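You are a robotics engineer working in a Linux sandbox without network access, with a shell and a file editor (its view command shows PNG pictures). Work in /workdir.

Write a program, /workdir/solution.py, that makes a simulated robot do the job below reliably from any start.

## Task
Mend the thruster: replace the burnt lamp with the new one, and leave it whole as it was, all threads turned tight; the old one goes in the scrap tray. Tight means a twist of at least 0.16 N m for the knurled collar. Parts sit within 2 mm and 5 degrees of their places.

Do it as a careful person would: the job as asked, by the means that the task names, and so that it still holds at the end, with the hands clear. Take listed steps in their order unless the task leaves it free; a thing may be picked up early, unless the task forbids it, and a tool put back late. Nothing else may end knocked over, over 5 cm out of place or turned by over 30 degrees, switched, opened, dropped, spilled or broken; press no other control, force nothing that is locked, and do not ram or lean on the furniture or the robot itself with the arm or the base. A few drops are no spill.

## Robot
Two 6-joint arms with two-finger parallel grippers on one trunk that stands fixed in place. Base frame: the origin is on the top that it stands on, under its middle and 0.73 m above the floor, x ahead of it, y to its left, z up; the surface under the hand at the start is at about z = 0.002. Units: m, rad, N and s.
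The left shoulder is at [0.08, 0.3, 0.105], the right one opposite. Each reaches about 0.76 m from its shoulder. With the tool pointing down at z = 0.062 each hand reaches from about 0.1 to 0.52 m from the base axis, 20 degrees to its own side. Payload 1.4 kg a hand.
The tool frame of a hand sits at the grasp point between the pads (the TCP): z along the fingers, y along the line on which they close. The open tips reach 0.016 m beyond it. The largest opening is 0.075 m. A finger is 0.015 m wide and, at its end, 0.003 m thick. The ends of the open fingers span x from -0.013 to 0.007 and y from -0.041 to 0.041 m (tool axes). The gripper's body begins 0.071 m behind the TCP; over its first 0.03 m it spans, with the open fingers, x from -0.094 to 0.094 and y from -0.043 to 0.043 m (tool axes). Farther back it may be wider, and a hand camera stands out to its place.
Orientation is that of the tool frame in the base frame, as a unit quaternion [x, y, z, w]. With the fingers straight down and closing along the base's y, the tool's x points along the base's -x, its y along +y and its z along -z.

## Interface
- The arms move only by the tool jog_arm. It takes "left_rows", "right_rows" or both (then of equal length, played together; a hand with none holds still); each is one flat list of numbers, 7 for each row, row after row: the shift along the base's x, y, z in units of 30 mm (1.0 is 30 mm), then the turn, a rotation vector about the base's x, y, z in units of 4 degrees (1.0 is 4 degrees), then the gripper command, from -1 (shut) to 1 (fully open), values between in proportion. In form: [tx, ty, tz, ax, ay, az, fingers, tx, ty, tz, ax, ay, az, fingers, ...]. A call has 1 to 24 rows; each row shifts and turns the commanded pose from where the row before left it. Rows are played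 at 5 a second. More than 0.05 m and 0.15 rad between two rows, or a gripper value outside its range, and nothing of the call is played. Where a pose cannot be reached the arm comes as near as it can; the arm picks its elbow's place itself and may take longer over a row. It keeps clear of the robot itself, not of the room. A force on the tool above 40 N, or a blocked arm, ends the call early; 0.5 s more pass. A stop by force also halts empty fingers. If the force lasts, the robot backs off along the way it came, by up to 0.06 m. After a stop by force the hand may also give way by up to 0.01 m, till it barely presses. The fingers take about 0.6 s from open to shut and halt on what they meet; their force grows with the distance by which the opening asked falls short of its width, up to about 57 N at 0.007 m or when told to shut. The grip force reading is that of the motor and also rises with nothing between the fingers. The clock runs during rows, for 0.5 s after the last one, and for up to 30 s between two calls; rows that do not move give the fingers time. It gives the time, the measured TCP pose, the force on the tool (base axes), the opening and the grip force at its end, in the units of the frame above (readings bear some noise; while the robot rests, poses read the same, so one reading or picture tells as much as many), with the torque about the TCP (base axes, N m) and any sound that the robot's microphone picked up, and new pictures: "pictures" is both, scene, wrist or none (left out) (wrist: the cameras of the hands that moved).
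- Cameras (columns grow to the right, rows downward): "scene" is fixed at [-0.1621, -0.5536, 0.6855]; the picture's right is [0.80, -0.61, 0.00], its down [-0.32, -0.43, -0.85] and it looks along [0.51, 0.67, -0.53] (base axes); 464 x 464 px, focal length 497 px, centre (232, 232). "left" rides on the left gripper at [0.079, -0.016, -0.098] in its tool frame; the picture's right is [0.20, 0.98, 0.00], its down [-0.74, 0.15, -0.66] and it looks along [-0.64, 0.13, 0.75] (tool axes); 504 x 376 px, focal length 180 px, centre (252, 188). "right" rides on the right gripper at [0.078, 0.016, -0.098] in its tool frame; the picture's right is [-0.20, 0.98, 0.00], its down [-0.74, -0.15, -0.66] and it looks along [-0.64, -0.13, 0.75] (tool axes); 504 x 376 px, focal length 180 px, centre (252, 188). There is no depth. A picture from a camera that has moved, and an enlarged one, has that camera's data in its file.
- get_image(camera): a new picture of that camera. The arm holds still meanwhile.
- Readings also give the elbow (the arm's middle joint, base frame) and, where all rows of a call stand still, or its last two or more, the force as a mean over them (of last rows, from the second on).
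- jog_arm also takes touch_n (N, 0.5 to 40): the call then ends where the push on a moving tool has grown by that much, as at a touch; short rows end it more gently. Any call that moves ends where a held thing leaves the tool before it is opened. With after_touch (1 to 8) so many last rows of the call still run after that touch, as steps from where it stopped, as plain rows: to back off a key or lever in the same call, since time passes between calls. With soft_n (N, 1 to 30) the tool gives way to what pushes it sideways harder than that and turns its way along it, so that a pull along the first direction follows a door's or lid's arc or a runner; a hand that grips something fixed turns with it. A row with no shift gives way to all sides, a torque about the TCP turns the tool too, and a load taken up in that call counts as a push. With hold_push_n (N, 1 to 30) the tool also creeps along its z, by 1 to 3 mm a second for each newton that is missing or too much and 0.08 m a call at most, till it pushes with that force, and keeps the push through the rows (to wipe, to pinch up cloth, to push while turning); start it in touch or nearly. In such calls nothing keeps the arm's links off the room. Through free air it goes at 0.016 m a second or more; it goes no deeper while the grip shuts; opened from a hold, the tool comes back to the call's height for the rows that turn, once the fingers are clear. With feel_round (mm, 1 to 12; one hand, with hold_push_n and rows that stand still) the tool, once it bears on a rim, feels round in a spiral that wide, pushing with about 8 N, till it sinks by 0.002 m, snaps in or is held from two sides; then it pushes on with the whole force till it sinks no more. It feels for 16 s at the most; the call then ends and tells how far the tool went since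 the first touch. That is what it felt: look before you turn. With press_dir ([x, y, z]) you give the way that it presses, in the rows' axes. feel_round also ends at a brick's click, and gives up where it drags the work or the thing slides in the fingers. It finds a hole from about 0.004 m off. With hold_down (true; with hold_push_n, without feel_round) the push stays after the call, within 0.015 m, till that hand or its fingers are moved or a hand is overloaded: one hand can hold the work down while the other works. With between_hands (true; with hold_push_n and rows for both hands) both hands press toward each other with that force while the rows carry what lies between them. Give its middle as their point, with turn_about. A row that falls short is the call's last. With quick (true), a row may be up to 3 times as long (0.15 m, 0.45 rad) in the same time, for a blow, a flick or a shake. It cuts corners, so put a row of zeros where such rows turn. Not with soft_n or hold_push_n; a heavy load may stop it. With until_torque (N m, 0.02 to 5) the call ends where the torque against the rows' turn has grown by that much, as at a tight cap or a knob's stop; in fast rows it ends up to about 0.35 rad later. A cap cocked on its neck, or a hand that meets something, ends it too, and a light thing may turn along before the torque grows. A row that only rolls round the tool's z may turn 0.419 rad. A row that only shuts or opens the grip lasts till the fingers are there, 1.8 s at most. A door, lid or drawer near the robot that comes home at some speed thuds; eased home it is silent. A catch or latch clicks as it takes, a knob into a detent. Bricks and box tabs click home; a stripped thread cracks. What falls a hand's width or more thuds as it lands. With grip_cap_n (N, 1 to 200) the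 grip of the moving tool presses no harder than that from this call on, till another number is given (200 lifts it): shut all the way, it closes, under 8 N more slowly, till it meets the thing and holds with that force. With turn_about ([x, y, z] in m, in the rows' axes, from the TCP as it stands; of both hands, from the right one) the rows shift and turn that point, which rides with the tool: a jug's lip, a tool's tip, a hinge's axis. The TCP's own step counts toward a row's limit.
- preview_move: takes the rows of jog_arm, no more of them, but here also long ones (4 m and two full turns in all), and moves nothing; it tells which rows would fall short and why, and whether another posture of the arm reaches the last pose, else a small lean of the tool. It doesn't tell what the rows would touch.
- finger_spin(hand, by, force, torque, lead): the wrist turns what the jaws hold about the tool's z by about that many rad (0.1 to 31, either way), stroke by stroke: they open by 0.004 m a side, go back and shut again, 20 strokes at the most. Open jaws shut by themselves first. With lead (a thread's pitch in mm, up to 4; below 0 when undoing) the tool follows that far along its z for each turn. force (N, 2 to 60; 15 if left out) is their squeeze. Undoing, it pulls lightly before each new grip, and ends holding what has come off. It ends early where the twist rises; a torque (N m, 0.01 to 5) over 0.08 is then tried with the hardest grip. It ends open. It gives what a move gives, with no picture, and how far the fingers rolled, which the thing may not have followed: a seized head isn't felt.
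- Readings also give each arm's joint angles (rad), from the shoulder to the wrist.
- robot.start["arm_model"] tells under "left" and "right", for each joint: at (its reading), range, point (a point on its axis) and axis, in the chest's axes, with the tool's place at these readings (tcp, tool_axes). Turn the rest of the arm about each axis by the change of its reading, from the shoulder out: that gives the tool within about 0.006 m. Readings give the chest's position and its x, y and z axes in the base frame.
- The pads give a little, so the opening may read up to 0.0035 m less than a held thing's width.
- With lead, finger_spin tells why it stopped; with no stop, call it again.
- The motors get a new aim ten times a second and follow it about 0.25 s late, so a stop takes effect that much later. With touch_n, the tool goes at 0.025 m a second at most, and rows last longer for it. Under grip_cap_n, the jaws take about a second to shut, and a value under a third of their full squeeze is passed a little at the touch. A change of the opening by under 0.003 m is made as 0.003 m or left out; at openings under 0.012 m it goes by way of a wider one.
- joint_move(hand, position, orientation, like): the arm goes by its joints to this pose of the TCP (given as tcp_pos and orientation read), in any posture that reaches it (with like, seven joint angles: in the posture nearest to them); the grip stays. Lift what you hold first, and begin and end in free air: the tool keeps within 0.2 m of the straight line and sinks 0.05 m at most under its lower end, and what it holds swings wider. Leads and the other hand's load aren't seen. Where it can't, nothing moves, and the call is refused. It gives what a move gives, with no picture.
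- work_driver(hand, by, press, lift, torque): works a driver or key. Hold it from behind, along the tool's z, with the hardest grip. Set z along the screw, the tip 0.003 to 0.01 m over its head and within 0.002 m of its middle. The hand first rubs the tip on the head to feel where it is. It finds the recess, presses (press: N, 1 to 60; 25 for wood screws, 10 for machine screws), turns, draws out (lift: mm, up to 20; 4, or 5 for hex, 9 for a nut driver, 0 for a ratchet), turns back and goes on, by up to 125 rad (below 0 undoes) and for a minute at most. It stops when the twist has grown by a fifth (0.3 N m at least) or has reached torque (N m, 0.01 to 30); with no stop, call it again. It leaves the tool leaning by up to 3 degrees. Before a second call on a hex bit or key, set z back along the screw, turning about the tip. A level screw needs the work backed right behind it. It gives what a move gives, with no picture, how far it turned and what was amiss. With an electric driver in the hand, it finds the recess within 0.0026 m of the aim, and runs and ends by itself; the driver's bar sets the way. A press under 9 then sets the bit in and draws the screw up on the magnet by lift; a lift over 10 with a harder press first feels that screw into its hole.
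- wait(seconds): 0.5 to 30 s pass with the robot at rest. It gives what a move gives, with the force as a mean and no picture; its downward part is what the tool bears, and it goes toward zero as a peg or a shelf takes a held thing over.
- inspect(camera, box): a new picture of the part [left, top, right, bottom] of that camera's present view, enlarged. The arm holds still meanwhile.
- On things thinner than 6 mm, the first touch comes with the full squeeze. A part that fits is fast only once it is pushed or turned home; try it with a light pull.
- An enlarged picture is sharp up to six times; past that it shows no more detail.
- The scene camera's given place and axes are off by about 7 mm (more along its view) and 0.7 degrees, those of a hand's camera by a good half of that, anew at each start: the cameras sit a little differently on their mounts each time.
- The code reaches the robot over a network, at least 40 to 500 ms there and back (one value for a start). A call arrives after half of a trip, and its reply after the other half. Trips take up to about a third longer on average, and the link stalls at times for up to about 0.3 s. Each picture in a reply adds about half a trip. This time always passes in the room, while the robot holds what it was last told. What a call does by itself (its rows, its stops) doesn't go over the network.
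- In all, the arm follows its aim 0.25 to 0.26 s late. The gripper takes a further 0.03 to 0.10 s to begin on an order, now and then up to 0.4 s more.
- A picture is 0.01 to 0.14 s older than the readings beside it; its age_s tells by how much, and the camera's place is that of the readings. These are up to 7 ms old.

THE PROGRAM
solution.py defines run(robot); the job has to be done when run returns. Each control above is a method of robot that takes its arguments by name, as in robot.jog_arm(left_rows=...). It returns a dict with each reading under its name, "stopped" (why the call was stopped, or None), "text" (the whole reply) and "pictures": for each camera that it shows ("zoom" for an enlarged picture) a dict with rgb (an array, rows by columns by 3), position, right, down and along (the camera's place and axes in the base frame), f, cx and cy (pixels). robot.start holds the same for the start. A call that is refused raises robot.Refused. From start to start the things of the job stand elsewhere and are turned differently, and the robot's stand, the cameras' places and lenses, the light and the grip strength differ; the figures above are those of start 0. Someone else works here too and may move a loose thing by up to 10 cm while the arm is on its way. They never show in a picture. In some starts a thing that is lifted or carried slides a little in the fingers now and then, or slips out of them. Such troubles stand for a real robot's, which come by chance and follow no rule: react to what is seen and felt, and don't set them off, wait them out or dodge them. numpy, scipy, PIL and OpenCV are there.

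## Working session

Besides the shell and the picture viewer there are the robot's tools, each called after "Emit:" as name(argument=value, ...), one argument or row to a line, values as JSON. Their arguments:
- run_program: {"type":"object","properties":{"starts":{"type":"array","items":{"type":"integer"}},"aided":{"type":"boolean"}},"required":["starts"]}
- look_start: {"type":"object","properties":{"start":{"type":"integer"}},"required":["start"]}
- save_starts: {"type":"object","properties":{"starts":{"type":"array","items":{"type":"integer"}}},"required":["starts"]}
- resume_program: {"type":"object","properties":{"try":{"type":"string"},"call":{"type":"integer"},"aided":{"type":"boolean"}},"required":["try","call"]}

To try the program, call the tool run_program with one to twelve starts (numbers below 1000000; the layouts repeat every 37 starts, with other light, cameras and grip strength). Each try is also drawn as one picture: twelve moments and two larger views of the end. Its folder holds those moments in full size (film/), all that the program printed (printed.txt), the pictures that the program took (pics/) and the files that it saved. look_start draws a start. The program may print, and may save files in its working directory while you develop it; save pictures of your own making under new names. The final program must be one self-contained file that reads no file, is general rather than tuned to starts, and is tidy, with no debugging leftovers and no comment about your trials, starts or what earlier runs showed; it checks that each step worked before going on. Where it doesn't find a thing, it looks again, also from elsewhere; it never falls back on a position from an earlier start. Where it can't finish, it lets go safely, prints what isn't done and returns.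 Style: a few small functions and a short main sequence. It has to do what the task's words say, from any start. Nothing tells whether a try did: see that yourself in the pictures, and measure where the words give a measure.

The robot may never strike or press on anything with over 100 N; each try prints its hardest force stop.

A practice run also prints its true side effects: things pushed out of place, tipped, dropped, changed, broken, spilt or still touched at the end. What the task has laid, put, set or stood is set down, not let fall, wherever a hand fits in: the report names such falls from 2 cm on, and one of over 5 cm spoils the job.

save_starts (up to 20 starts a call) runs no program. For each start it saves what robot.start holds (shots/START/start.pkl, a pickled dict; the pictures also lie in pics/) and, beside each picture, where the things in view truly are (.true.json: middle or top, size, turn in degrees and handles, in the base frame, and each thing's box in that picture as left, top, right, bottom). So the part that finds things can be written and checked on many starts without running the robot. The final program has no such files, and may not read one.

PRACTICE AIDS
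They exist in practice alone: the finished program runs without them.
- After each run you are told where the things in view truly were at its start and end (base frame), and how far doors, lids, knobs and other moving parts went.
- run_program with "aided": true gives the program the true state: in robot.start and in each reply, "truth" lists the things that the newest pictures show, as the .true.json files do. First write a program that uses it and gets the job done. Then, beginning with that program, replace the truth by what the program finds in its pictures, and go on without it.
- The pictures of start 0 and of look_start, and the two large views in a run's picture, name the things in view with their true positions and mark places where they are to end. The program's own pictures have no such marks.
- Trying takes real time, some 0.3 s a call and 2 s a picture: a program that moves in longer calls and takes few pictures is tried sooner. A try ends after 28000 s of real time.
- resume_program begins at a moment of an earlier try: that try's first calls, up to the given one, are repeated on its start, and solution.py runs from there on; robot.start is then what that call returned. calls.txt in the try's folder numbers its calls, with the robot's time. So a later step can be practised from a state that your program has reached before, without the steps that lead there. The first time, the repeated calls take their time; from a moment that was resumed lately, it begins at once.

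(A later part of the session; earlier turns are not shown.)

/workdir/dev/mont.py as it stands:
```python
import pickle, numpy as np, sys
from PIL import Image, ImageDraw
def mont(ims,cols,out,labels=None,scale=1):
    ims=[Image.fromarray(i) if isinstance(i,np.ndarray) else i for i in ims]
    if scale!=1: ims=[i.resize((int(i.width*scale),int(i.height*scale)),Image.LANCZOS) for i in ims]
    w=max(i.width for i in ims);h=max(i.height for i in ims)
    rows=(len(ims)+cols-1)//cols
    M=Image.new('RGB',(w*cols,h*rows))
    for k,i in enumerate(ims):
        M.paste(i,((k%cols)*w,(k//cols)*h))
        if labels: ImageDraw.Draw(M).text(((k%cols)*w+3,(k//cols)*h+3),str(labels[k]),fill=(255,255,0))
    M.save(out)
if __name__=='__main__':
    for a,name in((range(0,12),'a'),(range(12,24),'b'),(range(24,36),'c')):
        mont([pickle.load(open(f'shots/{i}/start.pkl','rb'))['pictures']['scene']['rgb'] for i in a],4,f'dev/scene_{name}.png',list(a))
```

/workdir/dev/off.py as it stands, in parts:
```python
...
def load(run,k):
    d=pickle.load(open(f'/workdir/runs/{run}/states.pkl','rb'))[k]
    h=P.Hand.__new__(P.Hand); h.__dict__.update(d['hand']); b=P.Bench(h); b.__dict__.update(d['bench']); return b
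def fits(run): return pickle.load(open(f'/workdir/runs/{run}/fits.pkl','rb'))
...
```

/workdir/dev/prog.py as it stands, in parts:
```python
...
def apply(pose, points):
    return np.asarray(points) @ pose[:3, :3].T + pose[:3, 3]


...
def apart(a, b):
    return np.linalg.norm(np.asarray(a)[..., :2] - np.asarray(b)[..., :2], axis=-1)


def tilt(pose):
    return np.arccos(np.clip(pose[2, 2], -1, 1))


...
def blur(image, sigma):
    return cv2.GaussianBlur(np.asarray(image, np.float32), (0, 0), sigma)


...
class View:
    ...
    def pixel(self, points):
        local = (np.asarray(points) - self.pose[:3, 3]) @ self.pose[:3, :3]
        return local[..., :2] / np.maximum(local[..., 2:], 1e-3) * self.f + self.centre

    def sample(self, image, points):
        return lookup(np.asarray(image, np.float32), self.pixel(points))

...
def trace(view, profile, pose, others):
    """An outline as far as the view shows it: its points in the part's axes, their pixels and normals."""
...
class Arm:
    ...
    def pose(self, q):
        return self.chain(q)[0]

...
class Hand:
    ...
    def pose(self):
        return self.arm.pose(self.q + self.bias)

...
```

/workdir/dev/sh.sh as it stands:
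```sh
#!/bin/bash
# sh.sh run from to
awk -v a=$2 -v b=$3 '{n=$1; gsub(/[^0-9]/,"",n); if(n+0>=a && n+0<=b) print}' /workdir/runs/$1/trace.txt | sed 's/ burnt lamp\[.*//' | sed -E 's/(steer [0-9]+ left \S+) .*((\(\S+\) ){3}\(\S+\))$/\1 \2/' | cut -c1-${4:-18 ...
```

```bash
cd /workdir && bash dev/sh.sh 062_start21 1000 1110 150 | head -75; echo; bash dev/sh.sh 062_start28 950 1200 150 | grep -v -E "steer|settle|look" | head -70
```

```text
[1003]    set_down [280.  20.   2.] -100 20
[1009]    fit dome [298.6  30.1  48.2] d[ 0.5  0.3 -0.8] tilt97@-142 sc0.64 hold[0.5 0.3 4.5][-61.  10.]
[1018]    steer 9 left 1.6 (0.8,-0.8,1.8|1) (0.9,-1.0,1.6|4) (0.8,-0.9,1.8|3) (0.8,-0.9,1.6|6)
[1019]   let_go dome w0.0536 T-0.03 thruster dome[0.256, 0.003, 0.019]y101t156
[1022]    fit dome [290.8  34.2  20.8] d[-2.8  3.5 -2.4] tilt97@-141 sc0.08 
[1022]    fit dome [253.2  -2.3  20.5] x91 tilt96@43 sc0.21 
[1027]    look True [-11.   -4.8  -0.1] [-0.9  0.1 -0.7] bias [ 2.1 -1.6  0.7 -0.5  1.7 -0.5]
[1028]    fit dome [259.4  -8.3   2. ] d[-0.6 -8.3  0. ]  sc0.15 
[1028]    fit dome [250.6  -4.4  36. ] x55 tilt156@43 sc0.76 
[1028]   !! searched dome [250.6  -4.4  36. ] 156 thruster dome[0.256, 0.003, 0.019]y101t156
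[1028]    spin 0 at [250.6  -4.4  36. ] ease 25.0
[1029]   !! preview left hand would fall short: row 2 (row 2: joint 4 at its end (1 is at the shoulder); short by 0.212 m and 0.733 rad; another postu
[1029]    grasp across [254.2  -1.   37.7] z [-0.4 -0.3 -0.9] ease 7.8 fingers 4.0  thruster dome[0.256, 0.003, 0.019]y101t156
[1033]    look True [ 8.7 -1.7 -7.1] [ 0.  -1.2  0.6] bias [ 1.7 -0.5 -0.  -1.9  2.5 -0.1]
[1034]    fit dome [250.8  -5.2  35.2] d[ 0.3 -0.9 -0.7] tilt156@43 sc0.53 
[1037]    fit dome [250.9  -5.2  35.2] d[ 0.   0.1 -0. ] tilt156@43 sc0.53 
[1040]    fit dome [250.8  -5.2  35.2] d[-0.1 -0.   0. ] tilt156@42 sc0.52 
[1040]    fit dome [252.4  -4.3  35.5] x35 tilt168@-179 sc0.55 
[1040]    spin 0 at [252.4  -4.3  35.5] ease 25.0
[1041]    grasp across [242.8  -4.6  32.1] z [ 0.6  0.  -0.8] ease 25.0 fingers 4.0  thruster dome[0.256, 0.003, 0.019]y101t156
[1046]    look True [-3.7  2.7 -6.6] [ 3.1  0.3 -0.6] bias [ 2.4  1.2 -0.7 -0.1  3.1 -0.3]
[1047]    fit dome [260.5  -1.7  36.6] d[8.1 2.6 1.1] tilt169@177 sc0.13 
[1047]    fit dome [253.   -0.2  36.1] x35 tilt170@-3 sc0.27 
[1052]    look True [-7.2 -1.9  2.8] [-1.3 -1.7 -0.2] bias [ 2.1 -1.5  0.6 -0.4  1.8 -0.4]
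[1053]    fit dome [256.7 -11.    2. ] d[ -3.3 -11.    0. ]  sc0.20 
[1053]    fit dome [250.8  -4.9  35.5] x55 tilt156@43 sc0.76 
[1053]   !! searched dome [250.8  -4.9  35.5] 156 thruster dome[0.256, 0.003, 0.019]y101t156
[1053]    spin 0 at [250.8  -4.9  35.5] ease 25.0
[1054]   !! preview left hand would fall short: row 2 (row 2: joint 4 at its end (1 is at the shoulder); short by 0.205 m and 0.716 rad; another postu
[1054]    grasp across [254.4  -1.5  37.2] z [-0.4 -0.3 -0.9] ease 7.7 fingers 4.0  thruster dome[0.256, 0.003, 0.019]y101t156
[1058]    look True [ 9.  -1.2 -6.8] [ 0.  -1.1  0.6] bias [ 1.7 -0.5 -0.  -1.9  2.5 -0.1]
[1059]    fit dome [251.   -5.1  35.1] d[ 0.2 -0.2 -0.4] tilt156@44 sc0.54 
[1062]    fit dome [250.9  -5.1  35.3] d[-0.1  0.   0.2] tilt156@42 sc0.53 
[1065]    fit dome [250.7  -5.2  35.4] d[-0.2 -0.   0.1] tilt155@41 sc0.48 
[1065]    fit dome [252.5  -4.2  35.5] x35 tilt169@179 sc0.54 
[1065]    spin 0 at [252.5  -4.2  35.5] ease 25.0
[1066]   !! preview left hand would fall short: row 2, 3 (row 2: joint 4 at its end (1 is at the shoulder); short by 0.008 m and 1.449 rad; another po
[1066]    grasp across [249.5  -4.2  37.5] z [ 0.6  0.  -0.8] ease 25.0 fingers 4.0  thruster dome[0.256, 0.003, 0.019]y101t156
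[1072]    look True [ 1.6  0.3 -4.5] [ 3.5  0.1 -0. ] bias [ 1.2  2.  -2.2  1.1  2.8 -0.7]
[1073]    fit dome [252.4  -3.4  35. ] d[-0.1  0.8 -0.5] tilt158@-124 sc0.37 
[1073]    fit dome [250.9  -5.1  35.2] x35 tilt156@43 sc0.58 
[1073]    spin 0 at [250.9  -5.1  35.2] ease 25.0
[1074]   !! preview left hand would fall short: row 3 (row 3: joint 4 at its end (1 is at the shoulder); short by 0.005 m and 1.187 rad; another postu
[1074]    grasp across [254.5  -1.8  36.9] z [-0.4 -0.3 -0.9] ease 11.2 fingers 4.0  thruster dome[0.256, 0.003, 0.019]y101t156
[1081]    fit dome [250.7  -5.3  35. ] d[-0.2 -0.1 -0.2] tilt155@41 sc0.53 
[1084]    fit dome [250.8  -5.1  35.4] d[0.2 0.2 0.4] tilt156@42 sc0.56 
[1087]    fit dome [250.8  -5.   35.1] d[-0.   0.1 -0.3] tilt156@42 sc0.50 
[1087]    fit dome [252.5  -4.2  35.3] x35 tilt166@176 sc0.54 
[1087]    spin 0 at [252.5  -4.2  35.3] ease 25.0
[1088]    grasp across [242.7  -3.   32.1] z [ 0.6 -0.1 -0.8] ease 25.0 fingers 4.0  thruster dome[0.256, 0.003, 0.019]y101t156
[1093]    look True [-1.6  4.3 -6.1] [ 3.   0.2 -0.4] bias [ 2.2  1.  -0.5 -0.4  3.1 -0.7]
[1094]    fit dome [259.7  -0.4  36. ] d[7.2 3.8 0.7] tilt166@180 sc0.25 
[1094]    fit dome [253.8  -0.2  36.3] x35 tilt173@-0 sc0.28 
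[1099]    look True [-7.5 -2.9  2.8] [-1.5 -1.4  0. ] bias [ 2.  -1.5  0.6 -0.4  1.8 -0.5]
[1100]    fit dome [256.8 -11.    2. ] d[ -3.2 -11.    0. ]  sc0.20 
[1100]    fit dome [250.7  -4.7  35.7] x55 tilt156@43 sc0.75 
[1100]   !! searched dome [250.7  -4.7  35.7] 156 thruster dome[0.256, 0.003, 0.019]y101t156
[1100]    spin 0 at [250.7  -4.7  35.7] ease 25.0
[1101]   !! preview left hand would fall short: row 2 (row 2: joint 4 at its end (1 is at the shoulder); short by 0.212 m and 0.733 rad; another postu
[1101]    grasp across [254.3  -1.4  37.4] z [-0.4 -0.3 -0.9] ease 8.3 fingers 4.0  thruster dome[0.256, 0.003, 0.019]y101t156
[1105]    look True [ 8.8 -1.6 -6.9] [-0.  -1.1  0.5] bias [ 1.7 -0.5  0.  -1.9  2.4 -0.1]
[1106]    fit dome [250.9  -5.1  35.4] d[ 0.2 -0.4 -0.3] tilt156@42 sc0.53 
[1109]    fit dome [250.7  -5.1  35.1] d[-0.1 -0.  -0.3] tilt156@42 sc0.53 

[951]   let_go cage w0.0439 T0.03 vane cage[0.273, 0.024, 0.013]y67t166
[954]    fit cage [263.   15.9  16.7] d[12.1 12.1 -0.4] tilt90@32 sc0.20 
[954]    fit cage [273.4  23.6  23.2] x66 tilt168@-88 sc0.45 
[959]    fit cage [282.8   5.9   2. ] d[  6.8 -10.1   0. ]  sc0.20 
[959]    fit cage [273.5  23.   23.6] x30 tilt166@-98 sc0.75 
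[959]   !! searched cage [273.5  23.   23.6] 166 vane cage[0.273, 0.023, 0.013]y68t166
[959]    spin -15 at [273.5  23.   23.6] ease 14.9
[960]    grasp across [273.3  21.5  28. ] z [-0.   0.2 -1. ] ease 12.9 fingers 4.0  vane cage[0.273, 0.023, 0.013]y68t166
[965]    fit cage [273.5  21.7  23.3] d[ 0.  -1.3 -0.2] tilt166@-96 sc0.92 
[968]    fit cage [273.6  21.4  23.1] d[ 0.1 -0.3 -0.2] tilt166@-97 sc0.80 
[971]    fit cage [273.6  21.2  23.3] d[ 0.  -0.2  0.2] tilt166@-97 sc0.71 
[975]   shut_on cage w0.0295 T0.01 vane cage[0.271, 0.021, 0.014]y68t166
[985]    fit cage [271.2  20.8  59.1] d[-3.  -1.2  0.4] tilt166@-91 sc0.58 hold[0.9 0.7 1.9][-24.2  -1.5]
[985]    spin 0 at [260.  10.   2.] ease 25.0
[989]    set_down [260.  10.   2.] 80 40
[994]    fit cage [252.4   3.9  42.8] d[-0.   0.  -0.2] tilt115@24 sc0.61 hold[0.9 0.6 2.1][-25.   -0.7]
[1005]   let_go cage w0.0424 T0.02 vane cage[0.274, 0.019, 0.013]y-178t180
[1008]    fit cage [262.5  10.6  16.3] d[12.6  5.  -0.8] tilt94@24 sc0.23 
[1008]    fit cage [282.9  19.7  16.5] x66 tilt90@-156 sc0.33 
[1013]    fit cage [277.5   8.9   2. ] d[ 1.5 -1.1  0. ]  sc0.32 
[1013]    fit cage [274.   15.9  24.1] x30 tilt180@-127 sc0.72 
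[1013]   !! searched cage [274.   15.9  24.1] 180 vane cage[0.274, 0.019, 0.013]y-178t180
[1013]    spin -15 at [274.   15.9  24.1] ease 17.2
[1014]    grasp across [267.7  12.7  25.5] z [ 0.6  0.3 -0.8] ease 10.1 fingers 4.0  vane cage[0.274, 0.019, 0.013]y-178t180
[1019]    fit cage [274.   15.8  24.2] d[-0.1 -0.1  0.1] tilt180@-161 sc0.72 
[1022]    fit cage [273.9  15.9  24. ] d[-0.   0.2 -0.2] tilt180@-149 sc0.68 
[1025]    fit cage [274.1  15.7  24. ] d[ 0.2 -0.2  0. ] tilt180@78 sc0.60 
[1030]   shut_on cage w0.0294 T-0.01 vane cage[0.274, 0.018, 0.013]y-178t179
[1040]    fit cage [274.   14.1  61.1] d[-1.3 -1.8  0.6] tilt179@-63 sc0.56 hold[-5.8  0.4  5.5][39.8 -0.6]
[1040]    spin 0 at [270.  10.   2.] ease 22.7
[1044]    set_down [270.  10.   2.] -100 -40
[1050]    fit cage [264.7   5.1  43.8] d[-0.3  0.1  0.3] tilt100@26 sc0.57 hold[-5.6  0.3  5.2][40.  -0.5]
[1062]   let_go cage w0.0424 T0.02 vane cage[0.271, 0.012, 0.017]y-63t90
[1065]    fit cage [261.3   2.9  18.5] d[ 1.2 -2.2  1.5] tilt90@26 sc0.74 
[1065]    spin 0 at [261.3   2.9  18.5] ease 25.0
[1066]    grasp across [267.7   6.1  30.3] z [ 0.3  0.1 -0.9] ease 8.4 fingers 4.0  vane cage[0.271, 0.011, 0.017]y-63t90
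[1070]    fit cage [261.4   3.   17. ] d[ 0.1  0.1 -1.6] tilt90@26 sc0.70 
[1073]    fit cage [261.4   3.   16.9] d[ 0. -0. -0.] tilt90@26 sc0.67 
[1073]    !! flipped
[1073]    spin 0 at [273.9   9.2  16.8] ease 20.4
[1074]   !! preview left hand would fall short: row 2 (row 2: joint 4 at its end (1 is at the shoulder); short by 0.005 m and 1.606 rad; another postu
[1074]    grasp across [262.7   3.8  26.4] z [ 0.5  0.2 -0.9] ease 8.7 fingers 4.0  vane cage[0.271, 0.011, 0.017]y-63t90
[1081]    fit cage [273.9   9.3  16.9] d[0.1 0.  0.1] tilt90@-153 sc0.94 
[1081]    !! flipped
[1081]    spin 0 at [261.5   3.   16.8] ease 25.0
[1082]   !! preview left hand would fall short: row 3 (row 3: joint 4 at its end (1 is at the shoulder); short by 0.002 m and 0.908 rad; another postu
[1082]    grasp across [267.9   6.2  28.6] z [ 0.3  0.1 -0.9] ease 8.2 fingers 4.0  vane cage[0.271, 0.011, 0.017]y-63t90
[1089]    fit cage [261.4   3.   16.9] d[-0.1  0.   0.1] tilt90@26 sc0.73 
[1089]    !! flipped
[1089]    spin 0 at [273.9   9.2  16.9] ease 20.4
[1090]   !! preview left hand would fall short: row 2 (row 2: joint 4 at its end (1 is at the shoulder); short by 0.006 m and 1.641 rad; another postu
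[1090]    grasp across [262.7   3.8  26.4] z [ 0.5  0.2 -0.9] ease 8.7 fingers 4.0  vane cage[0.271, 0.011, 0.017]y-63t90
[1097]    fit cage [273.8   9.2  17. ] d[-0.1  0.   0.1] tilt90@-154 sc0.94 
[1097]    !! flipped
[1097]    spin 0 at [261.3   3.   16.8] ease 25.0
[1098]   !! preview left hand would fall short: row 3 (row 3: joint 4 at its end (1 is at the shoulder); short by 0.001 m and 0.838 rad; another postu
[1098]    grasp across [267.7   6.2  28.7] z [ 0.3  0.1 -0.9] ease 8.3 fingers 4.0  vane cage[0.271, 0.011, 0.017]y-63t90
[1105]    fit cage [261.4   3.   16.9] d[ 0.  -0.   0.1] tilt90@27 sc0.72 
[1108]    fit cage [261.4   3.2  16.8] d[ 0.   0.2 -0.1] tilt90@27 sc0.66 
[1108]    !! flipped
[1108]    spin 0 at [273.9   9.4  16.8] ease 20.2
[1109]   !! preview left hand would fall short: row 2 (row 2: joint 4 at its end (1 is at the shoulder); short by 0.006 m and 1.606 rad; another postu
[1109]    grasp across [262.7   4.   26.3] z [ 0.5  0.2 -0.9] ease 8.8 fingers 4.0  vane cage[0.271, 0.011, 0.017]y-63t90
[1116]    fit cage [274.    9.2  16.8] d[ 0.1 -0.2  0. ] tilt90@-153 sc0.94 
[1116]    !! flipped
[1116]    spin 0 at [261.5   3.   16.7] ease 25.0
[1117]   !! preview left hand would fall short: row 3 (row 3: joint 4 at its end (1 is at the shoulder); short by 0.002 m and 0.908 rad; another postu
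[1117]    grasp across [267.9   6.2  28.5] z [ 0.3  0.1 -0.9] ease 8.2 fingers 4.0  vane cage[0.271, 0.011, 0.017]y-63t90
[1124]    fit cage [261.4   3.   17.1] d[-0.1  0.   0.3] tilt90@26 sc0.75 
[1127]    fit cage [261.4   3.1  17. ] d[ 0.   0.1 -0.1] tilt90@27 sc0.67 
```

```bash
cd /workdir && cat > dev/t31.py <<'E'
import sys,glob,pickle,numpy as np,cv2; sys.path.insert(0,'/workdir/dev')
import prog as P
from mont import *
ims=[];labs=[];seen=[]
for f in sorted(glob.glob('runs/062*/fits.pkl')+glob.glob('runs/05[1-8]*/fits.pkl')):
    L=pickle.load(open(f,'rb'))
    for x in L:
        if x['name']=='cage' and x['held']!='cage' and x['sc']>.6 and P.tilt(x['T'])>.5:
            v,T=x['view'],x['T']; e=v.pose[:3,3]; s=T[:3,3]-e; c=s@T[:3,2]/np.linalg.norm(s)
            if not .15<abs(c)<.6 or any(g==f and np.linalg.norm(s-t)<.004 for g,t in seen): continue
            seen.append((f,s))
            ends=np.array([0,.01395]); near=np.linalg.norm(P.apply(T,np.outer(ends,P.UP))-e,axis=1).argmin()
            ring=P.apply(T,[[(0.0075*np.cos(a),0.0075*np.sin(a),ends[near]) for a in np.linspace(0,2*np.pi,96)]])
            sh=v.sample(np.log(P.blur(v.rgb.sum(-1)+1,1)),ring)[0]; m=np.median(abs(sh-np.roll(sh,3)))
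            im=v.rgb.copy()
            for u in v.pixel(ring[0]): cv2.circle(im,(int(u[0]),int(u[1])),1,(255,0,0),-1)
            ims.append(im); labs.append(f"{f.split('/')[1][:3]} {x['n']} c{abs(c):.2f} m{m:.3f}")
o=np.argsort([float(l.split('c')[-1][:4]) for l in labs]); print(len(o))
mont([ims[i] for i in o[:48]],8,'dev/m.png',[labs[i] for i in o[:48]],.42)
E
python3 dev/t31.py
```

```text
43
```

View /workdir/dev/m.png

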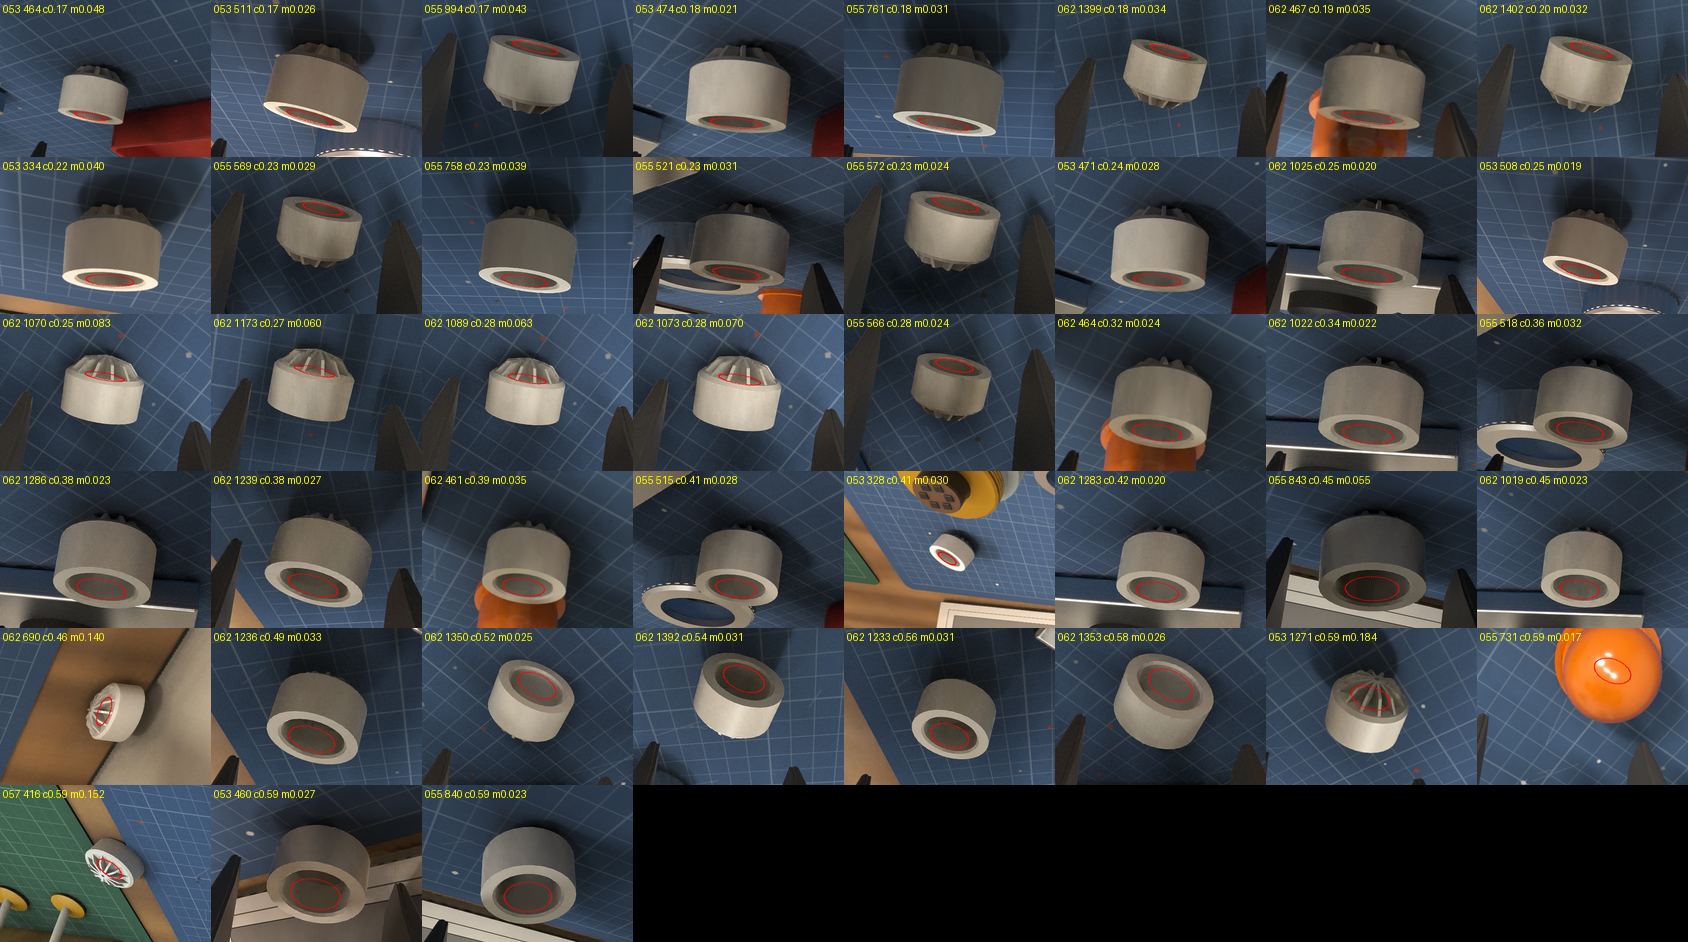

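```bash
cd /workdir && cat > dev/t32.py <<'E'
import sys,glob,pickle,numpy as np,cv2; sys.path.insert(0,'/workdir/dev')
import prog as P
R=[]
for f in sorted(glob.glob('runs/062*/fits.pkl')+glob.glob('runs/05[1-8]*/fits.pkl')):
    for x in pickle.load(open(f,'rb')):
        if x['name']=='cage' and x['held']!='cage' and x['sc']>.5 and P.tilt(x['T'])>.15:
            v,T=x['view'],x['T']; e=v.pose[:3,3]; s=T[:3,3]-e; c=s@T[:3,2]/np.linalg.norm(s)
            if abs(c)<.15: continue
            ends=np.array([0,.01395]); near=np.linalg.norm(P.apply(T,np.outer(ends,P.UP))-e,axis=1).argmin()
            ring=P.apply(T,[[(0.0075*np.cos(a),0.0075*np.sin(a),ends[near]) for a in np.linspace(0,2*np.pi,96)]])
            sh=v.sample(np.log(P.blur(v.rgb.sum(-1)+1,1)),ring)[0]; d=abs(sh-np.roll(sh,3)); d2=abs(2*sh-np.roll(sh,3)-np.roll(sh,-3))
            R.append((np.median(d),np.percentile(d,80),np.median(d2),np.percentile(d2,75),d2.mean(),abs(c),x['n']))
R=np.array(R); R=R[R[:,0].argsort()]; np.set_printoptions(precision=3,suppress=True)
lo=R[R[:,0]<.04]; hi=R[R[:,0]>.11]
print(len(lo),lo.max(0),len(hi),hi.min(0)); print(R[(R[:,0]>=.04)&(R[:,0]<=.11)])
E
python3 dev/t32.py
cat > dev/t33.py <<'E'
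import sys,glob,pickle,numpy as np,cv2; sys.path.insert(0,'/workdir/dev')
import prog as P
from mont import *
L=pickle.load(open('runs/062_start18/looks.pkl','rb')); F=pickle.load(open('runs/062_start18/fits.pkl','rb'))
ims=[];labs=[]
for x in [x for x in L if 405<=x['n']<=470][:10]:
    v=x['view']; im=v.rgb.copy(); u=v.pixel([0.216,0.161,0.012]); cv2.circle(im,(int(u[0]),int(u[1])),16,(255,255,0),1); ims.append(im); labs.append(x['n'])
for x in [x for x in F if 419<=x['n']<=610 and (x['sc']>.42 or P.apart(x['T'][:3,3],[.216,.161])<.025)][:14]:
    v=x['view']; im=v.rgb.copy()
    for u in P.trace(v,P.LAMP,x['T'],[])[1]: cv2.circle(im,(int(u[0]),int(u[1])),1,(0,255,0),-1)
    ims.append(im); labs.append(f"{x['n']} {x['sc']:.2f}")
mont(ims,6,'dev/m.png',labs,.6)
E
python3 dev/t33.py
```

```text
128 [   0.04     0.336    0.103    0.401    0.782    0.998 1883.   ] 20 [  0.115   0.264   0.059   0.273   0.237   0.461 416.   ]
[[   0.04     0.182    0.056    0.141    0.157    0.464 1855.   ]
 [   0.04     0.089    0.026    0.049    0.036    0.219  334.   ]
 [   0.041    0.348    0.051    0.419    0.262    0.807  771.   ]
 [   0.041    0.076    0.044    0.096    0.101    0.976  542.   ]
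 [   0.042    0.297    0.059    0.358    0.265    0.89   480.   ]
 [   0.043    0.093    0.036    0.068    0.048    0.174  994.   ]
 [   0.044    0.085    0.047    0.078    0.062    0.607 1220.   ]
 [   0.044    0.094    0.018    0.034    0.041    0.826  759.   ]
 [   0.045    0.319    0.031    0.433    0.222    0.914  779.   ]
 [   0.046    0.169    0.032    0.088    0.128    0.594 1852.   ]
 [   0.046    0.338    0.061    0.471    0.293    0.994  418.   ]
 [   0.046    0.147    0.029    0.076    0.117    0.682 1849.   ]
 [   0.047    0.319    0.041    0.359    0.239    0.864 1709.   ]
 [   0.048    0.116    0.036    0.081    0.05     0.169  464.   ]
 [   0.048    0.095    0.023    0.041    0.032    0.993  921.   ]
 [   0.049    0.118    0.055    0.108    0.076    0.973  968.   ]
 [   0.049    0.246    0.047    0.296    0.189    0.896  911.   ]
 [   0.052    0.337    0.115    0.347    0.236    0.772 1775.   ]
 [   0.054    0.123    0.035    0.182    0.159    0.995  542.   ]
 [   0.055    0.113    0.056    0.083    0.061    0.447  843.   ]
 [   0.059    0.185    0.064    0.19     0.221    0.29  1335.   ]
 [   0.06     0.213    0.055    0.219    0.203    0.268 1173.   ]
 [   0.06     0.241    0.078    0.229    0.182    0.995 1892.   ]
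 [   0.061    0.116    0.032    0.141    0.136    0.996 1889.   ]
 [   0.061    0.239    0.05     0.375    0.234    0.993  517.   ]
 [   0.062    0.171    0.09     0.237    0.23     0.305 1108.   ]
 [   0.063    0.151    0.057    0.107    0.2      0.276 1089.   ]
 [   0.064    0.24     0.082    0.228    0.18     0.984 1892.   ]
 [   0.065    0.348    0.08     0.373    0.249    0.724  412.   ]
 [   0.067    0.286    0.039    0.373    0.23     0.872 1686.   ]
 [   0.07     0.146    0.056    0.135    0.203    0.285 1073.   ]
 [   0.072    0.177    0.104    0.299    0.238    0.309 1127.   ]
 [   0.073    0.137    0.033    0.286    0.205    0.994  517.   ]
 [   0.073    0.168    0.057    0.163    0.201    0.278 1124.   ]
 [   0.074    0.136    0.056    0.138    0.199    0.277 1105.   ]
 [   0.075    0.151    0.058    0.152    0.201    0.258 1332.   ]
 [   0.076    0.254    0.095    0.353    0.272    0.352 1130.   ]
 [   0.078    0.248    0.043    0.167    0.159    0.968  512.   ]
 [   0.08     0.231    0.083    0.23     0.178    0.975  481.   ]
 [   0.083    0.181    0.052    0.112    0.198    0.252 1070.   ]
 [   0.088    0.295    0.09     0.306    0.233    0.97   476.   ]
 [   0.088    0.32     0.166    0.429    0.317    0.303  818.   ]
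 [   0.088    0.235    0.043    0.208    0.155    0.993  570.   ]
 [   0.096    0.275    0.057    0.2      0.199    0.986 1895.   ]
 [   0.097    0.234    0.065    0.264    0.233    0.967  484.   ]
 [   0.109    0.229    0.15     0.307    0.275    0.742  872.   ]]
```

View /workdir/dev/m.png

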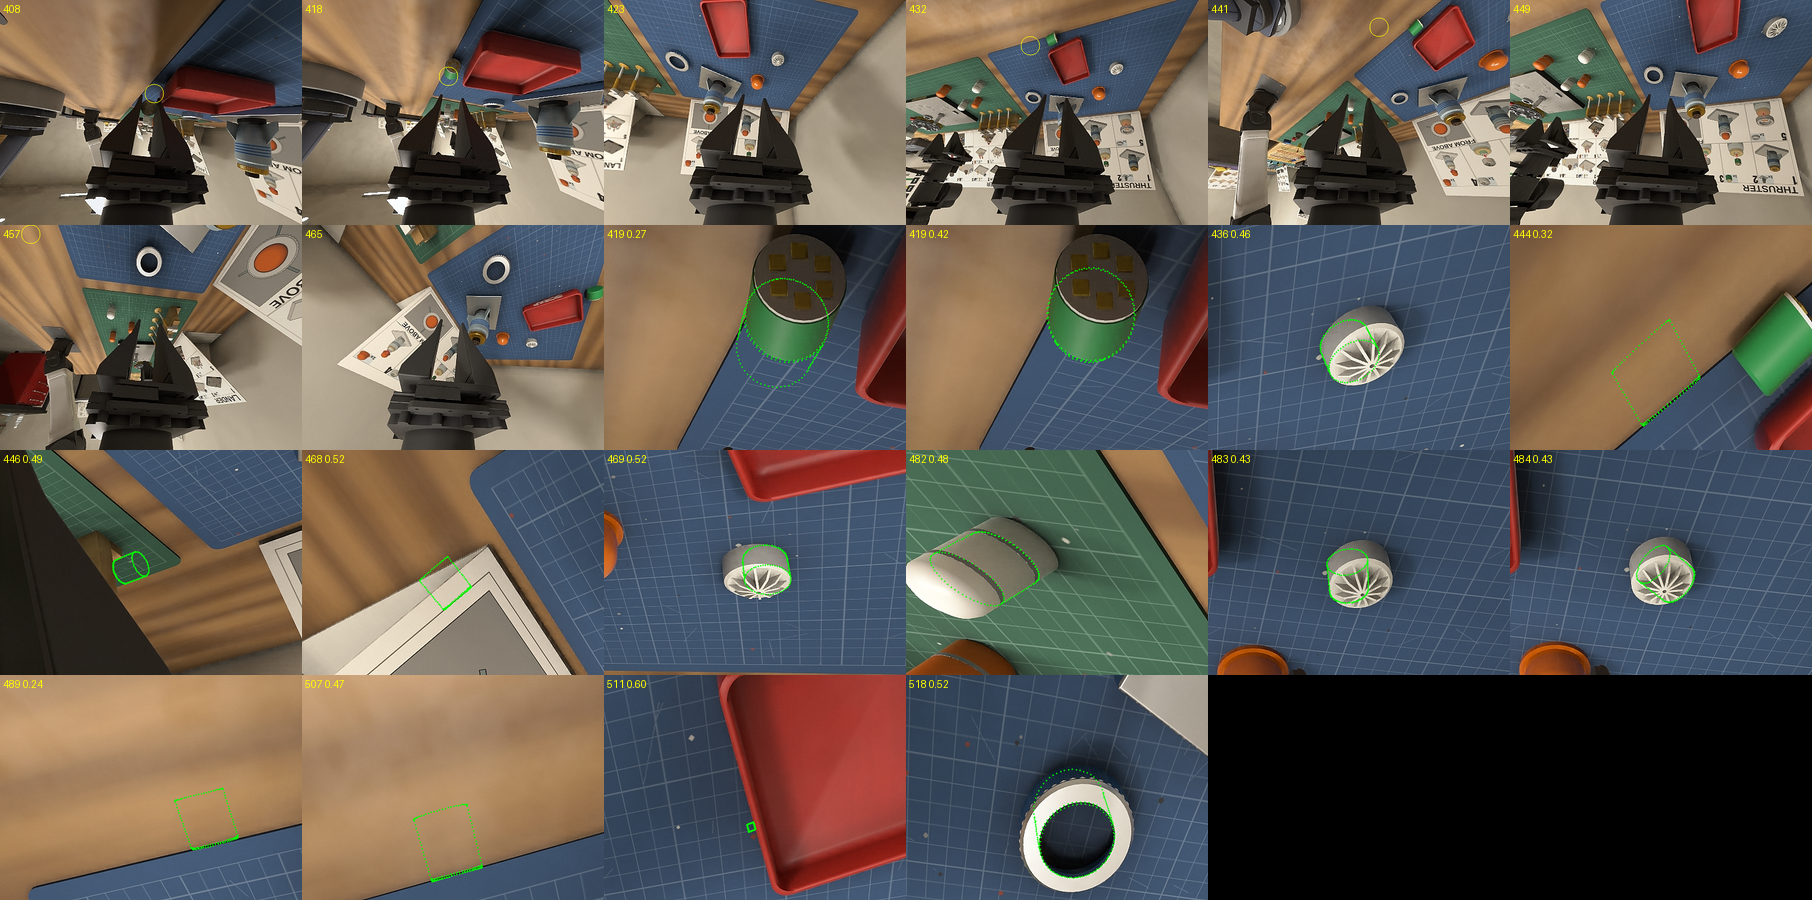

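```bash
cd /workdir && grep -E "look |set_down|let_go|jog_arm" runs/062_start18/trace.txt | awk '{n=$1; gsub(/[^0-9]/,"",n); if(n+0>=370 && n+0<=640) print}' | cut -c1-130; echo; cat > dev/t34.py <<'E'
import sys,glob,re,numpy as np
np.set_printoptions(precision=1,suppress=True,linewidth=200)
rows=[]
for f in sorted(glob.glob('runs/0[4-6]*/trace.txt')):
    for l in open(f):
        m=re.match(r'\[(\d+)\]\s+look True \[(.*?)\] \[(.*?)\] bias \[(.*?)\]',l)
        if m:
            d,r,b=(np.array(re.findall(r'-?\d+\.?\d*',m.group(i)),float) for i in(2,3,4))
            rows.append((f.split('/')[1],int(m.group(1)),np.abs(d[:2]).max(),abs(d[2]),np.linalg.norm(r),np.abs(b).max()))
print(len(rows)); A=np.array([r[2:] for r in rows if r[1]>5]); print(np.percentile(A,[50,90,99,99.7,100],axis=0))
for r in rows:
    if r[1]>5 and (r[2]>17 or r[4]>7 or r[5]>9) and r[0]!='062_start18': print(r[0],r[1],np.array(r[2:]))
E
python3 dev/t34.py | head -50
```

```text
[375]    look True [ 5.6 -0.  -1.7] [1.3 0.3 0.5] bias [ 0.5  0.4 -0.6  0.6  0.6  0.3]
[404]    set_down [212.  158.3   2. ] -38 40
[408]    look False [ 0.8  0.7 -1.2] [ 0.1 -0.1 -0. ] bias [ 1.3 -0.3  0.   0.2  1.2  1. ]
[416]   let_go new lamp w0.0239 T0.02 lamp[0.205, 0.164, 0.011]y3t93 burnt lamp[0.434, 0.153, 0.115]y-109t0
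[418]    look True [ 2.  21.4 -1. ] [-0.2 -0.6  0.2] bias [-6.8 -0.6 -0.2  5.3 -2.  -8. ]
[423]    look True [15.5 20.  -0.7] [-0.2 -4.9  1.4] bias [-12.5  -1.9   1.2   0.3  -3.1 -12.1]
[432]    look True [-18.6   6.4  -0.4] [ 1.2 -0.9 -0.2] bias [-10.6  -6.1   3.9   1.4  -1.4 -10.7]
[441]    look True [20.7  1.9 -6.2] [0.8 0.1 0.2] bias [-14.3  -3.5   3.1   0.3  -1.8 -14.3]
[449]    look True [17.5 20.4 -3.1] [-0.3 -0.  -0.1] bias [-19.3  -1.8   1.8  -0.3  -3.2 -19.2]
[457]    look True [-22.5  -9.4  -4.6] [1.4 2.7 0.1] bias [-16.3  -3.5   4.7   1.   -2.6 -16.2]
[465]    look True [ 20.  -18.8   2.9] [-3.2 -4.2 -0.3] bias [-15.5  -2.4   3.8  -4.   -3.8 -15.3]
[474]    look True [17.9 13.1  5.3] [0.1 2.  0.4] bias [-16.2   3.7  -4.8   0.4  -3.1 -15.9]
[480]    look True [18.1 -2.5 -8.9] [ 0.5 -0.1 -0.1] bias [-15.7   6.9  -5.2  -2.6  -2.6 -15.5]
[488]    look True [-10.7  24.3  -2.2] [ 0.3 -0.   0. ] bias [-20.6   2.9  -2.   -1.6  -3.3 -20.4]
[496]    look True [ 15.2 -21.1   0.4] [ 0.3 -0.1 -0.1] bias [-20.3   8.6  -7.3  -2.1  -3.  -20.3]
[505]    look True [  2.4 -12.2   7.5] [-0.1  0.2 -0.2] bias [-18.5  11.2 -12.2   0.3  -2.8 -18.6]
[514]    look True [-13.4 -20.1  10.2] [ 1.3  3.2 -0. ] bias [-14.9  16.  -22.6   8.8  -2.3 -15.1]
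[523]    look True [  6.5 -20.6   0.4] [-2.  -1.7  0.1] bias [-13.   17.2 -24.4   7.   -3.2 -12.8]
[528]    look True [-22.8  23.6 -61.2] [ 1.1 -0.8  0. ] bias [-18.8   8.5  -4.4  -5.2  -3.4 -18.8]
[535]    look True [-24.4  24.6   2.5] [-0.1  0.3  0. ] bias [-23.1   2.6  -1.5  -1.9  -4.7 -22.7]
[542]    look True [ 9.8 25.3  1.6] [ 0.4 -1.2  0.1] bias [-27.8  -0.6   0.6  -1.4  -4.5 -27.5]
[551]    look True [  3.8 -19.4   0. ] [ 0.1 -0.1 -0.4] bias [-24.9   2.3  -2.7  -0.9  -3.9 -24.8]
[563]    look True [-35.8  -0.  -11.7] [ 4.9 16.9 -6.2] bias [-22.4   7.5  -7.7  13.1   7.8 -25.4]
[566]    look True [-14.3  -7.2  17.4] [-6.1  3.1 -3.6] bias [-23.5  10.4 -10.7  23.6   4.4 -33.1]
[573]    look True [ 5.5 13.3  9.8] [-21.9 -16.    5.7] bias [-48.5  -0.1  -1.9  14.6 -24.  -44.1]
[581]    look True [32.5 -8.3  4.9] [ -9.4 -19.9   0.7] bias [-50.7 -13.1   9.5  -6.  -25.3 -45.3]
[588]    look False [-0.3  0.9 -0.9] [ 0.   0.  -0.1] bias [-50.7 -13.1   9.5  -6.  -25.3 -45.3]
[591]    look True [ -0.1  11.  -24. ] [ 10.6 -14.5  -3.2] bias [-43.1 -23.3  27.9 -22.   -8.4 -45.9]
[599]    look False [-0.1  1.  -0.8] [ 0.2 -0.1 -0. ] bias [-43.1 -23.3  27.9 -22.   -8.4 -45.9]
[603]    look True [ -7.4  -4.6 -34.1] [1.3 7.6 2.1] bias [-42.4 -18.7  27.9 -18.5  -8.7 -42.8]
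[612]   !! jog_arm: stopped in row 7 (left hand): the force on the tool passed its limit at 40 N (the readings are from after the 
[616]    look True [ 2.4 -5.8 60.3] [-6.8  9.3 -0.3] bias [-48.   -3.9   2.4   1.1 -17.8 -44.9]
[621]    look False [-0.4  0.9  0.2] [0.1 0.1 0. ] bias [-48.   -3.9   2.4   1.1 -17.8 -44.9]
[627]    look True [ 5.4 -3.5 -0.5] [  3.8 -10.1  -1.3] bias [-42.8 -11.2   8.3  -6.9 -11.8 -42.5]
[635]    look True [ -3.3   7.2 -24.1] [4.3 4.8 0.9] bias [-41.1  -8.1  10.2  -9.7  -5.4 -41.5]

1921
[[ 5.6  2.   0.5  3.1]
 [10.3  7.3  1.3  5.1]
 [20.5 18.6  3.8 23.7]
 [24.4 23.1 11.2 51.6]
 [35.8 61.2 27.7 74.9]]
048_start61 362 [19.4  9.7  1.   8.5]
051_start242 379 [17.1 21.   0.7  8.1]
055_start17 206 [18.4  3.9  0.8  3.5]
055_start17 356 [19.1  4.7  2.6  3.7]
055_start17 382 [20.5  1.   1.9  3.4]
055_start17 540 [23.5 16.6  5.   3.3]
055_start17 565 [17.1  6.9  0.7  4.2]
055_start17 727 [18.5  6.8  0.5  3.9]
055_start17 1196 [27.   2.   2.1  5.3]
055_start24 1023 [23.6  4.1  3.9  4.5]
055_start6 553 [20.9 15.6  0.8  8.5]
057_start1 515 [17.1  3.8  1.2  5.5]
057_start1 855 [17.5  0.7  0.5  3.6]
058_start17 186 [18.3  3.6  0.9  3.5]
058_start17 297 [20.8 10.6  0.8  3.9]
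058_start17 415 [19.   3.8  0.8  3.6]
```

```bash
cd /workdir && cat > dev/t35.py <<'E'
import sys,glob,pickle,numpy as np; sys.path.insert(0,'/workdir/dev')
import prog as P
np.set_printoptions(precision=1,suppress=True,linewidth=200)
for f in sorted(glob.glob('runs/062*/looks.pkl')+glob.glob('runs/05[1578]*/looks.pkl')+glob.glob('runs/048*/looks.pkl')):
    try: L=[x for x in pickle.load(open(f,'rb')) if x['view'].sure]; st=pickle.load(open(f[:-9]+'states.pkl','rb'))
    except Exception as e: continue
    if len(L)<30: continue
    h=st[max(st)]['hand']; arm,mount=h['arm'],h['mount']; E=[]
    cam=lambda q:(arm.pose(q)@mount)[:2,3]
    for i,x in enumerate(L):
        if i<1: continue
        B=np.array([y['bias'] for y in L[:i]]); now=cam(x['q']+x['bias'])
        E.append([np.abs(now-cam(x['q']+b)).max()*1e3 for b in (B[-1],np.median(B,0),B.mean(0),np.median(B[:7],0),(B[-1]+np.median(B,0))/2)])
    E=np.array(E); print(f.split('/')[1].ljust(13),len(L),'max last/median/mean/first7/half',E.max(0),'p95',np.percentile(E,95,axis=0),'at',L[E[:,1].argmax()+1]['n'])
E
python3 dev/t35.py
```

```text
048_start53   84 max last/median/mean/first7/half [5.  5.8 5.3 6.1 5.2] p95 [3.3 4.7 4.5 5.3 2.8] at 222
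048_start55   102 max last/median/mean/first7/half [9.4 7.1 7.1 7.1 6.2] p95 [4.2 4.9 4.8 5.8 4.1] at 17
048_start57   99 max last/median/mean/first7/half [13.6  7.5  7.5  7.5  9.8] p95 [5.  4.6 4.7 4.3 4. ] at 14
048_start61   78 max last/median/mean/first7/half [21.1  9.4  9.6 14.1 10.3] p95 [ 9.7  8.2  9.1 12.4  8.2] at 19
048_start62   95 max last/median/mean/first7/half [8.9 6.8 6.8 6.8 6.4] p95 [4.7 4.6 4.9 5.6 3.9] at 15
048_start63   111 max last/median/mean/first7/half [8.7 5.7 5.4 6.1 6. ] p95 [5.  4.7 4.3 5.3 4. ] at 285
048_start64   87 max last/median/mean/first7/half [10.3 10.2 10.2 10.  10.2] p95 [3.3 3.6 3.4 6.6 2.8] at 142
048_start65   136 max last/median/mean/first7/half [9.  6.3 6.1 6.4 5.8] p95 [4.6 5.2 4.8 4.7 3.8] at 24
048_start66   89 max last/median/mean/first7/half [4.1 5.4 5.4 5.4 4.8] p95 [1.4 2.5 2.8 5.2 1.6] at 18
048_start67   112 max last/median/mean/first7/half [10.4  8.3  8.2  8.2  7.3] p95 [7.3 6.8 6.5 6.7 5.9] at 361
051_start226  91 max last/median/mean/first7/half [10.9 10.5  8.6  8.6 10.4] p95 [8.  9.2 7.6 5.7 7.3] at 187
051_start234  81 max last/median/mean/first7/half [5.1 5.6 5.1 5.  4.5] p95 [4.1 4.5 4.5 4.7 3.4] at 133
051_start235  91 max last/median/mean/first7/half [12.6 10.8 10.8 10.8 10.4] p95 [8.4 9.8 7.9 6.2 6.4] at 17
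051_start236  87 max last/median/mean/first7/half [10.5  6.4  6.4  6.4  7.1] p95 [4.8 4.8 4.9 5.3 3.9] at 14
051_start237  90 max last/median/mean/first7/half [7.9 7.7 7.6 7.7 7.8] p95 [2.5 3.  3.1 5.7 2.7] at 20
051_start238  86 max last/median/mean/first7/half [ 9.4 12.9 11.7 11.9  9.8] p95 [7.9 8.6 7.9 7.1 6.8] at 296
051_start239  88 max last/median/mean/first7/half [ 8.9 11.4  8.4  6.8  9.7] p95 [7.2 9.6 6.9 4.8 6.5] at 170
051_start240  89 max last/median/mean/first7/half [4.1 4.7 4.1 4.7 4. ] p95 [1.6 2.2 2.2 3.8 1.9] at 30
051_start241  89 max last/median/mean/first7/half [ 8.7 10.   9.3  9.4  8. ] p95 [6.8 7.3 7.5 8.5 6.1] at 285
051_start242  102 max last/median/mean/first7/half [16.1  9.9  9.9 11.3 10.9] p95 [ 6.5  6.6  7.1 10.2  5.9] at 14
051_start243  89 max last/median/mean/first7/half [12.3 10.9 13.  10.9  9.5] p95 [ 8.4  9.2  8.9 10.2  8.3] at 17
051_start244  99 max last/median/mean/first7/half [5.1 5.9 5.5 7.5 4.8] p95 [3.1 3.2 3.8 7.2 2.8] at 20
055_start1    174 max last/median/mean/first7/half [16.6 14.9 12.3 13.7 13. ] p95 [11.  10.4 10.  12.8  9.4] at 230
055_start11   276 max last/median/mean/first7/half [13.2  6.8  6.5  6.6  8.7] p95 [6.3 5.  5.1 5.5 4.9] at 343
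055_start17   215 max last/median/mean/first7/half [23.7 19.4 16.6 13.9 18.2] p95 [13.  12.1 11.7 12.6 10.6] at 208
055_start24   182 max last/median/mean/first7/half [23.2 14.  13.7 11.8 18.6] p95 [10.2 11.  11.4 10.   8.7] at 1023
055_start31   152 max last/median/mean/first7/half [11.4  8.8  8.6 10.5  9.3] p95 [6.7 7.  6.5 9.5 5.7] at 210
055_start6    162 max last/median/mean/first7/half [21.1 11.3 11.3 16.2 15. ] p95 [10.   9.   8.9 13.1  7.5] at 14
057_start1    132 max last/median/mean/first7/half [18.8 17.8 18.5 17.8 17.7] p95 [15.  11.8 11.4 13.2 10.8] at 29
057_start24   114 max last/median/mean/first7/half [13.6 13.1 13.  12.4 11.7] p95 [12.2 10.3 10.4 10.3 10.1] at 516
057_start6    87 max last/median/mean/first7/half [14.5 11.7 11.7 15.2  9.8] p95 [ 8.3  8.2  8.1 12.4  8.1] at 14
057_start9    111 max last/median/mean/first7/half [10.1  9.   9.   8.1  7.9] p95 [6.3 7.5 7.1 7.  5.8] at 239
058_start12   103 max last/median/mean/first7/half [6.9 5.9 5.5 6.1 6.4] p95 [4.6 5.5 5.  5.9 4.2] at 279
058_start17   79 max last/median/mean/first7/half [19.9 20.  17.3 17.2 18.9] p95 [14.  18.1 13.8 16.5 11.3] at 188
058_start18   96 max last/median/mean/first7/half [4.2 3.2 3.3 4.2 3.7] p95 [2.2 2.3 2.3 3.6 1.9] at 30
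058_start2    115 max last/median/mean/first7/half [10.2  8.9  9.6  9.4  7.9] p95 [6.3 6.  6.2 8.3 5.3] at 30
058_start21   94 max last/median/mean/first7/half [6.6 5.3 5.3 5.3 4.6] p95 [3.9 3.9 3.5 4.1 3.3] at 17
058_start29   94 max last/median/mean/first7/half [8.  8.9 8.  8.  7.8] p95 [6.1 7.5 7.1 6.9 5.6] at 495
058_start34   78 max last/median/mean/first7/half [6.  6.5 5.6 8.7 5.2] p95 [4.1 4.3 4.3 7.8 3.8] at 37
058_start5    90 max last/median/mean/first7/half [7.1 4.7 5.  5.4 5.9] p95 [2.9 2.9 2.3 3.6 2.2] at 30
062_start18   86 max last/median/mean/first7/half [ 28.9 299.6 275.4 300.7 170.8] p95 [ 23.8 235.7 197.2 236.4 127.2] at 650
062_start21   170 max last/median/mean/first7/half [10.9  8.8  8.8  9.6  9. ] p95 [7.9 6.4 6.5 7.  6.9] at 1119
062_start28   224 max last/median/mean/first7/half [14.6 10.8 10.6 12.7 10.6] p95 [ 7.5  8.4  8.6 10.7  6.8] at 302
062_start34   179 max last/median/mean/first7/half [11.4  8.7  9.  12.1  9.3] p95 [5.4 6.4 6.1 9.8 4.7] at 793
```

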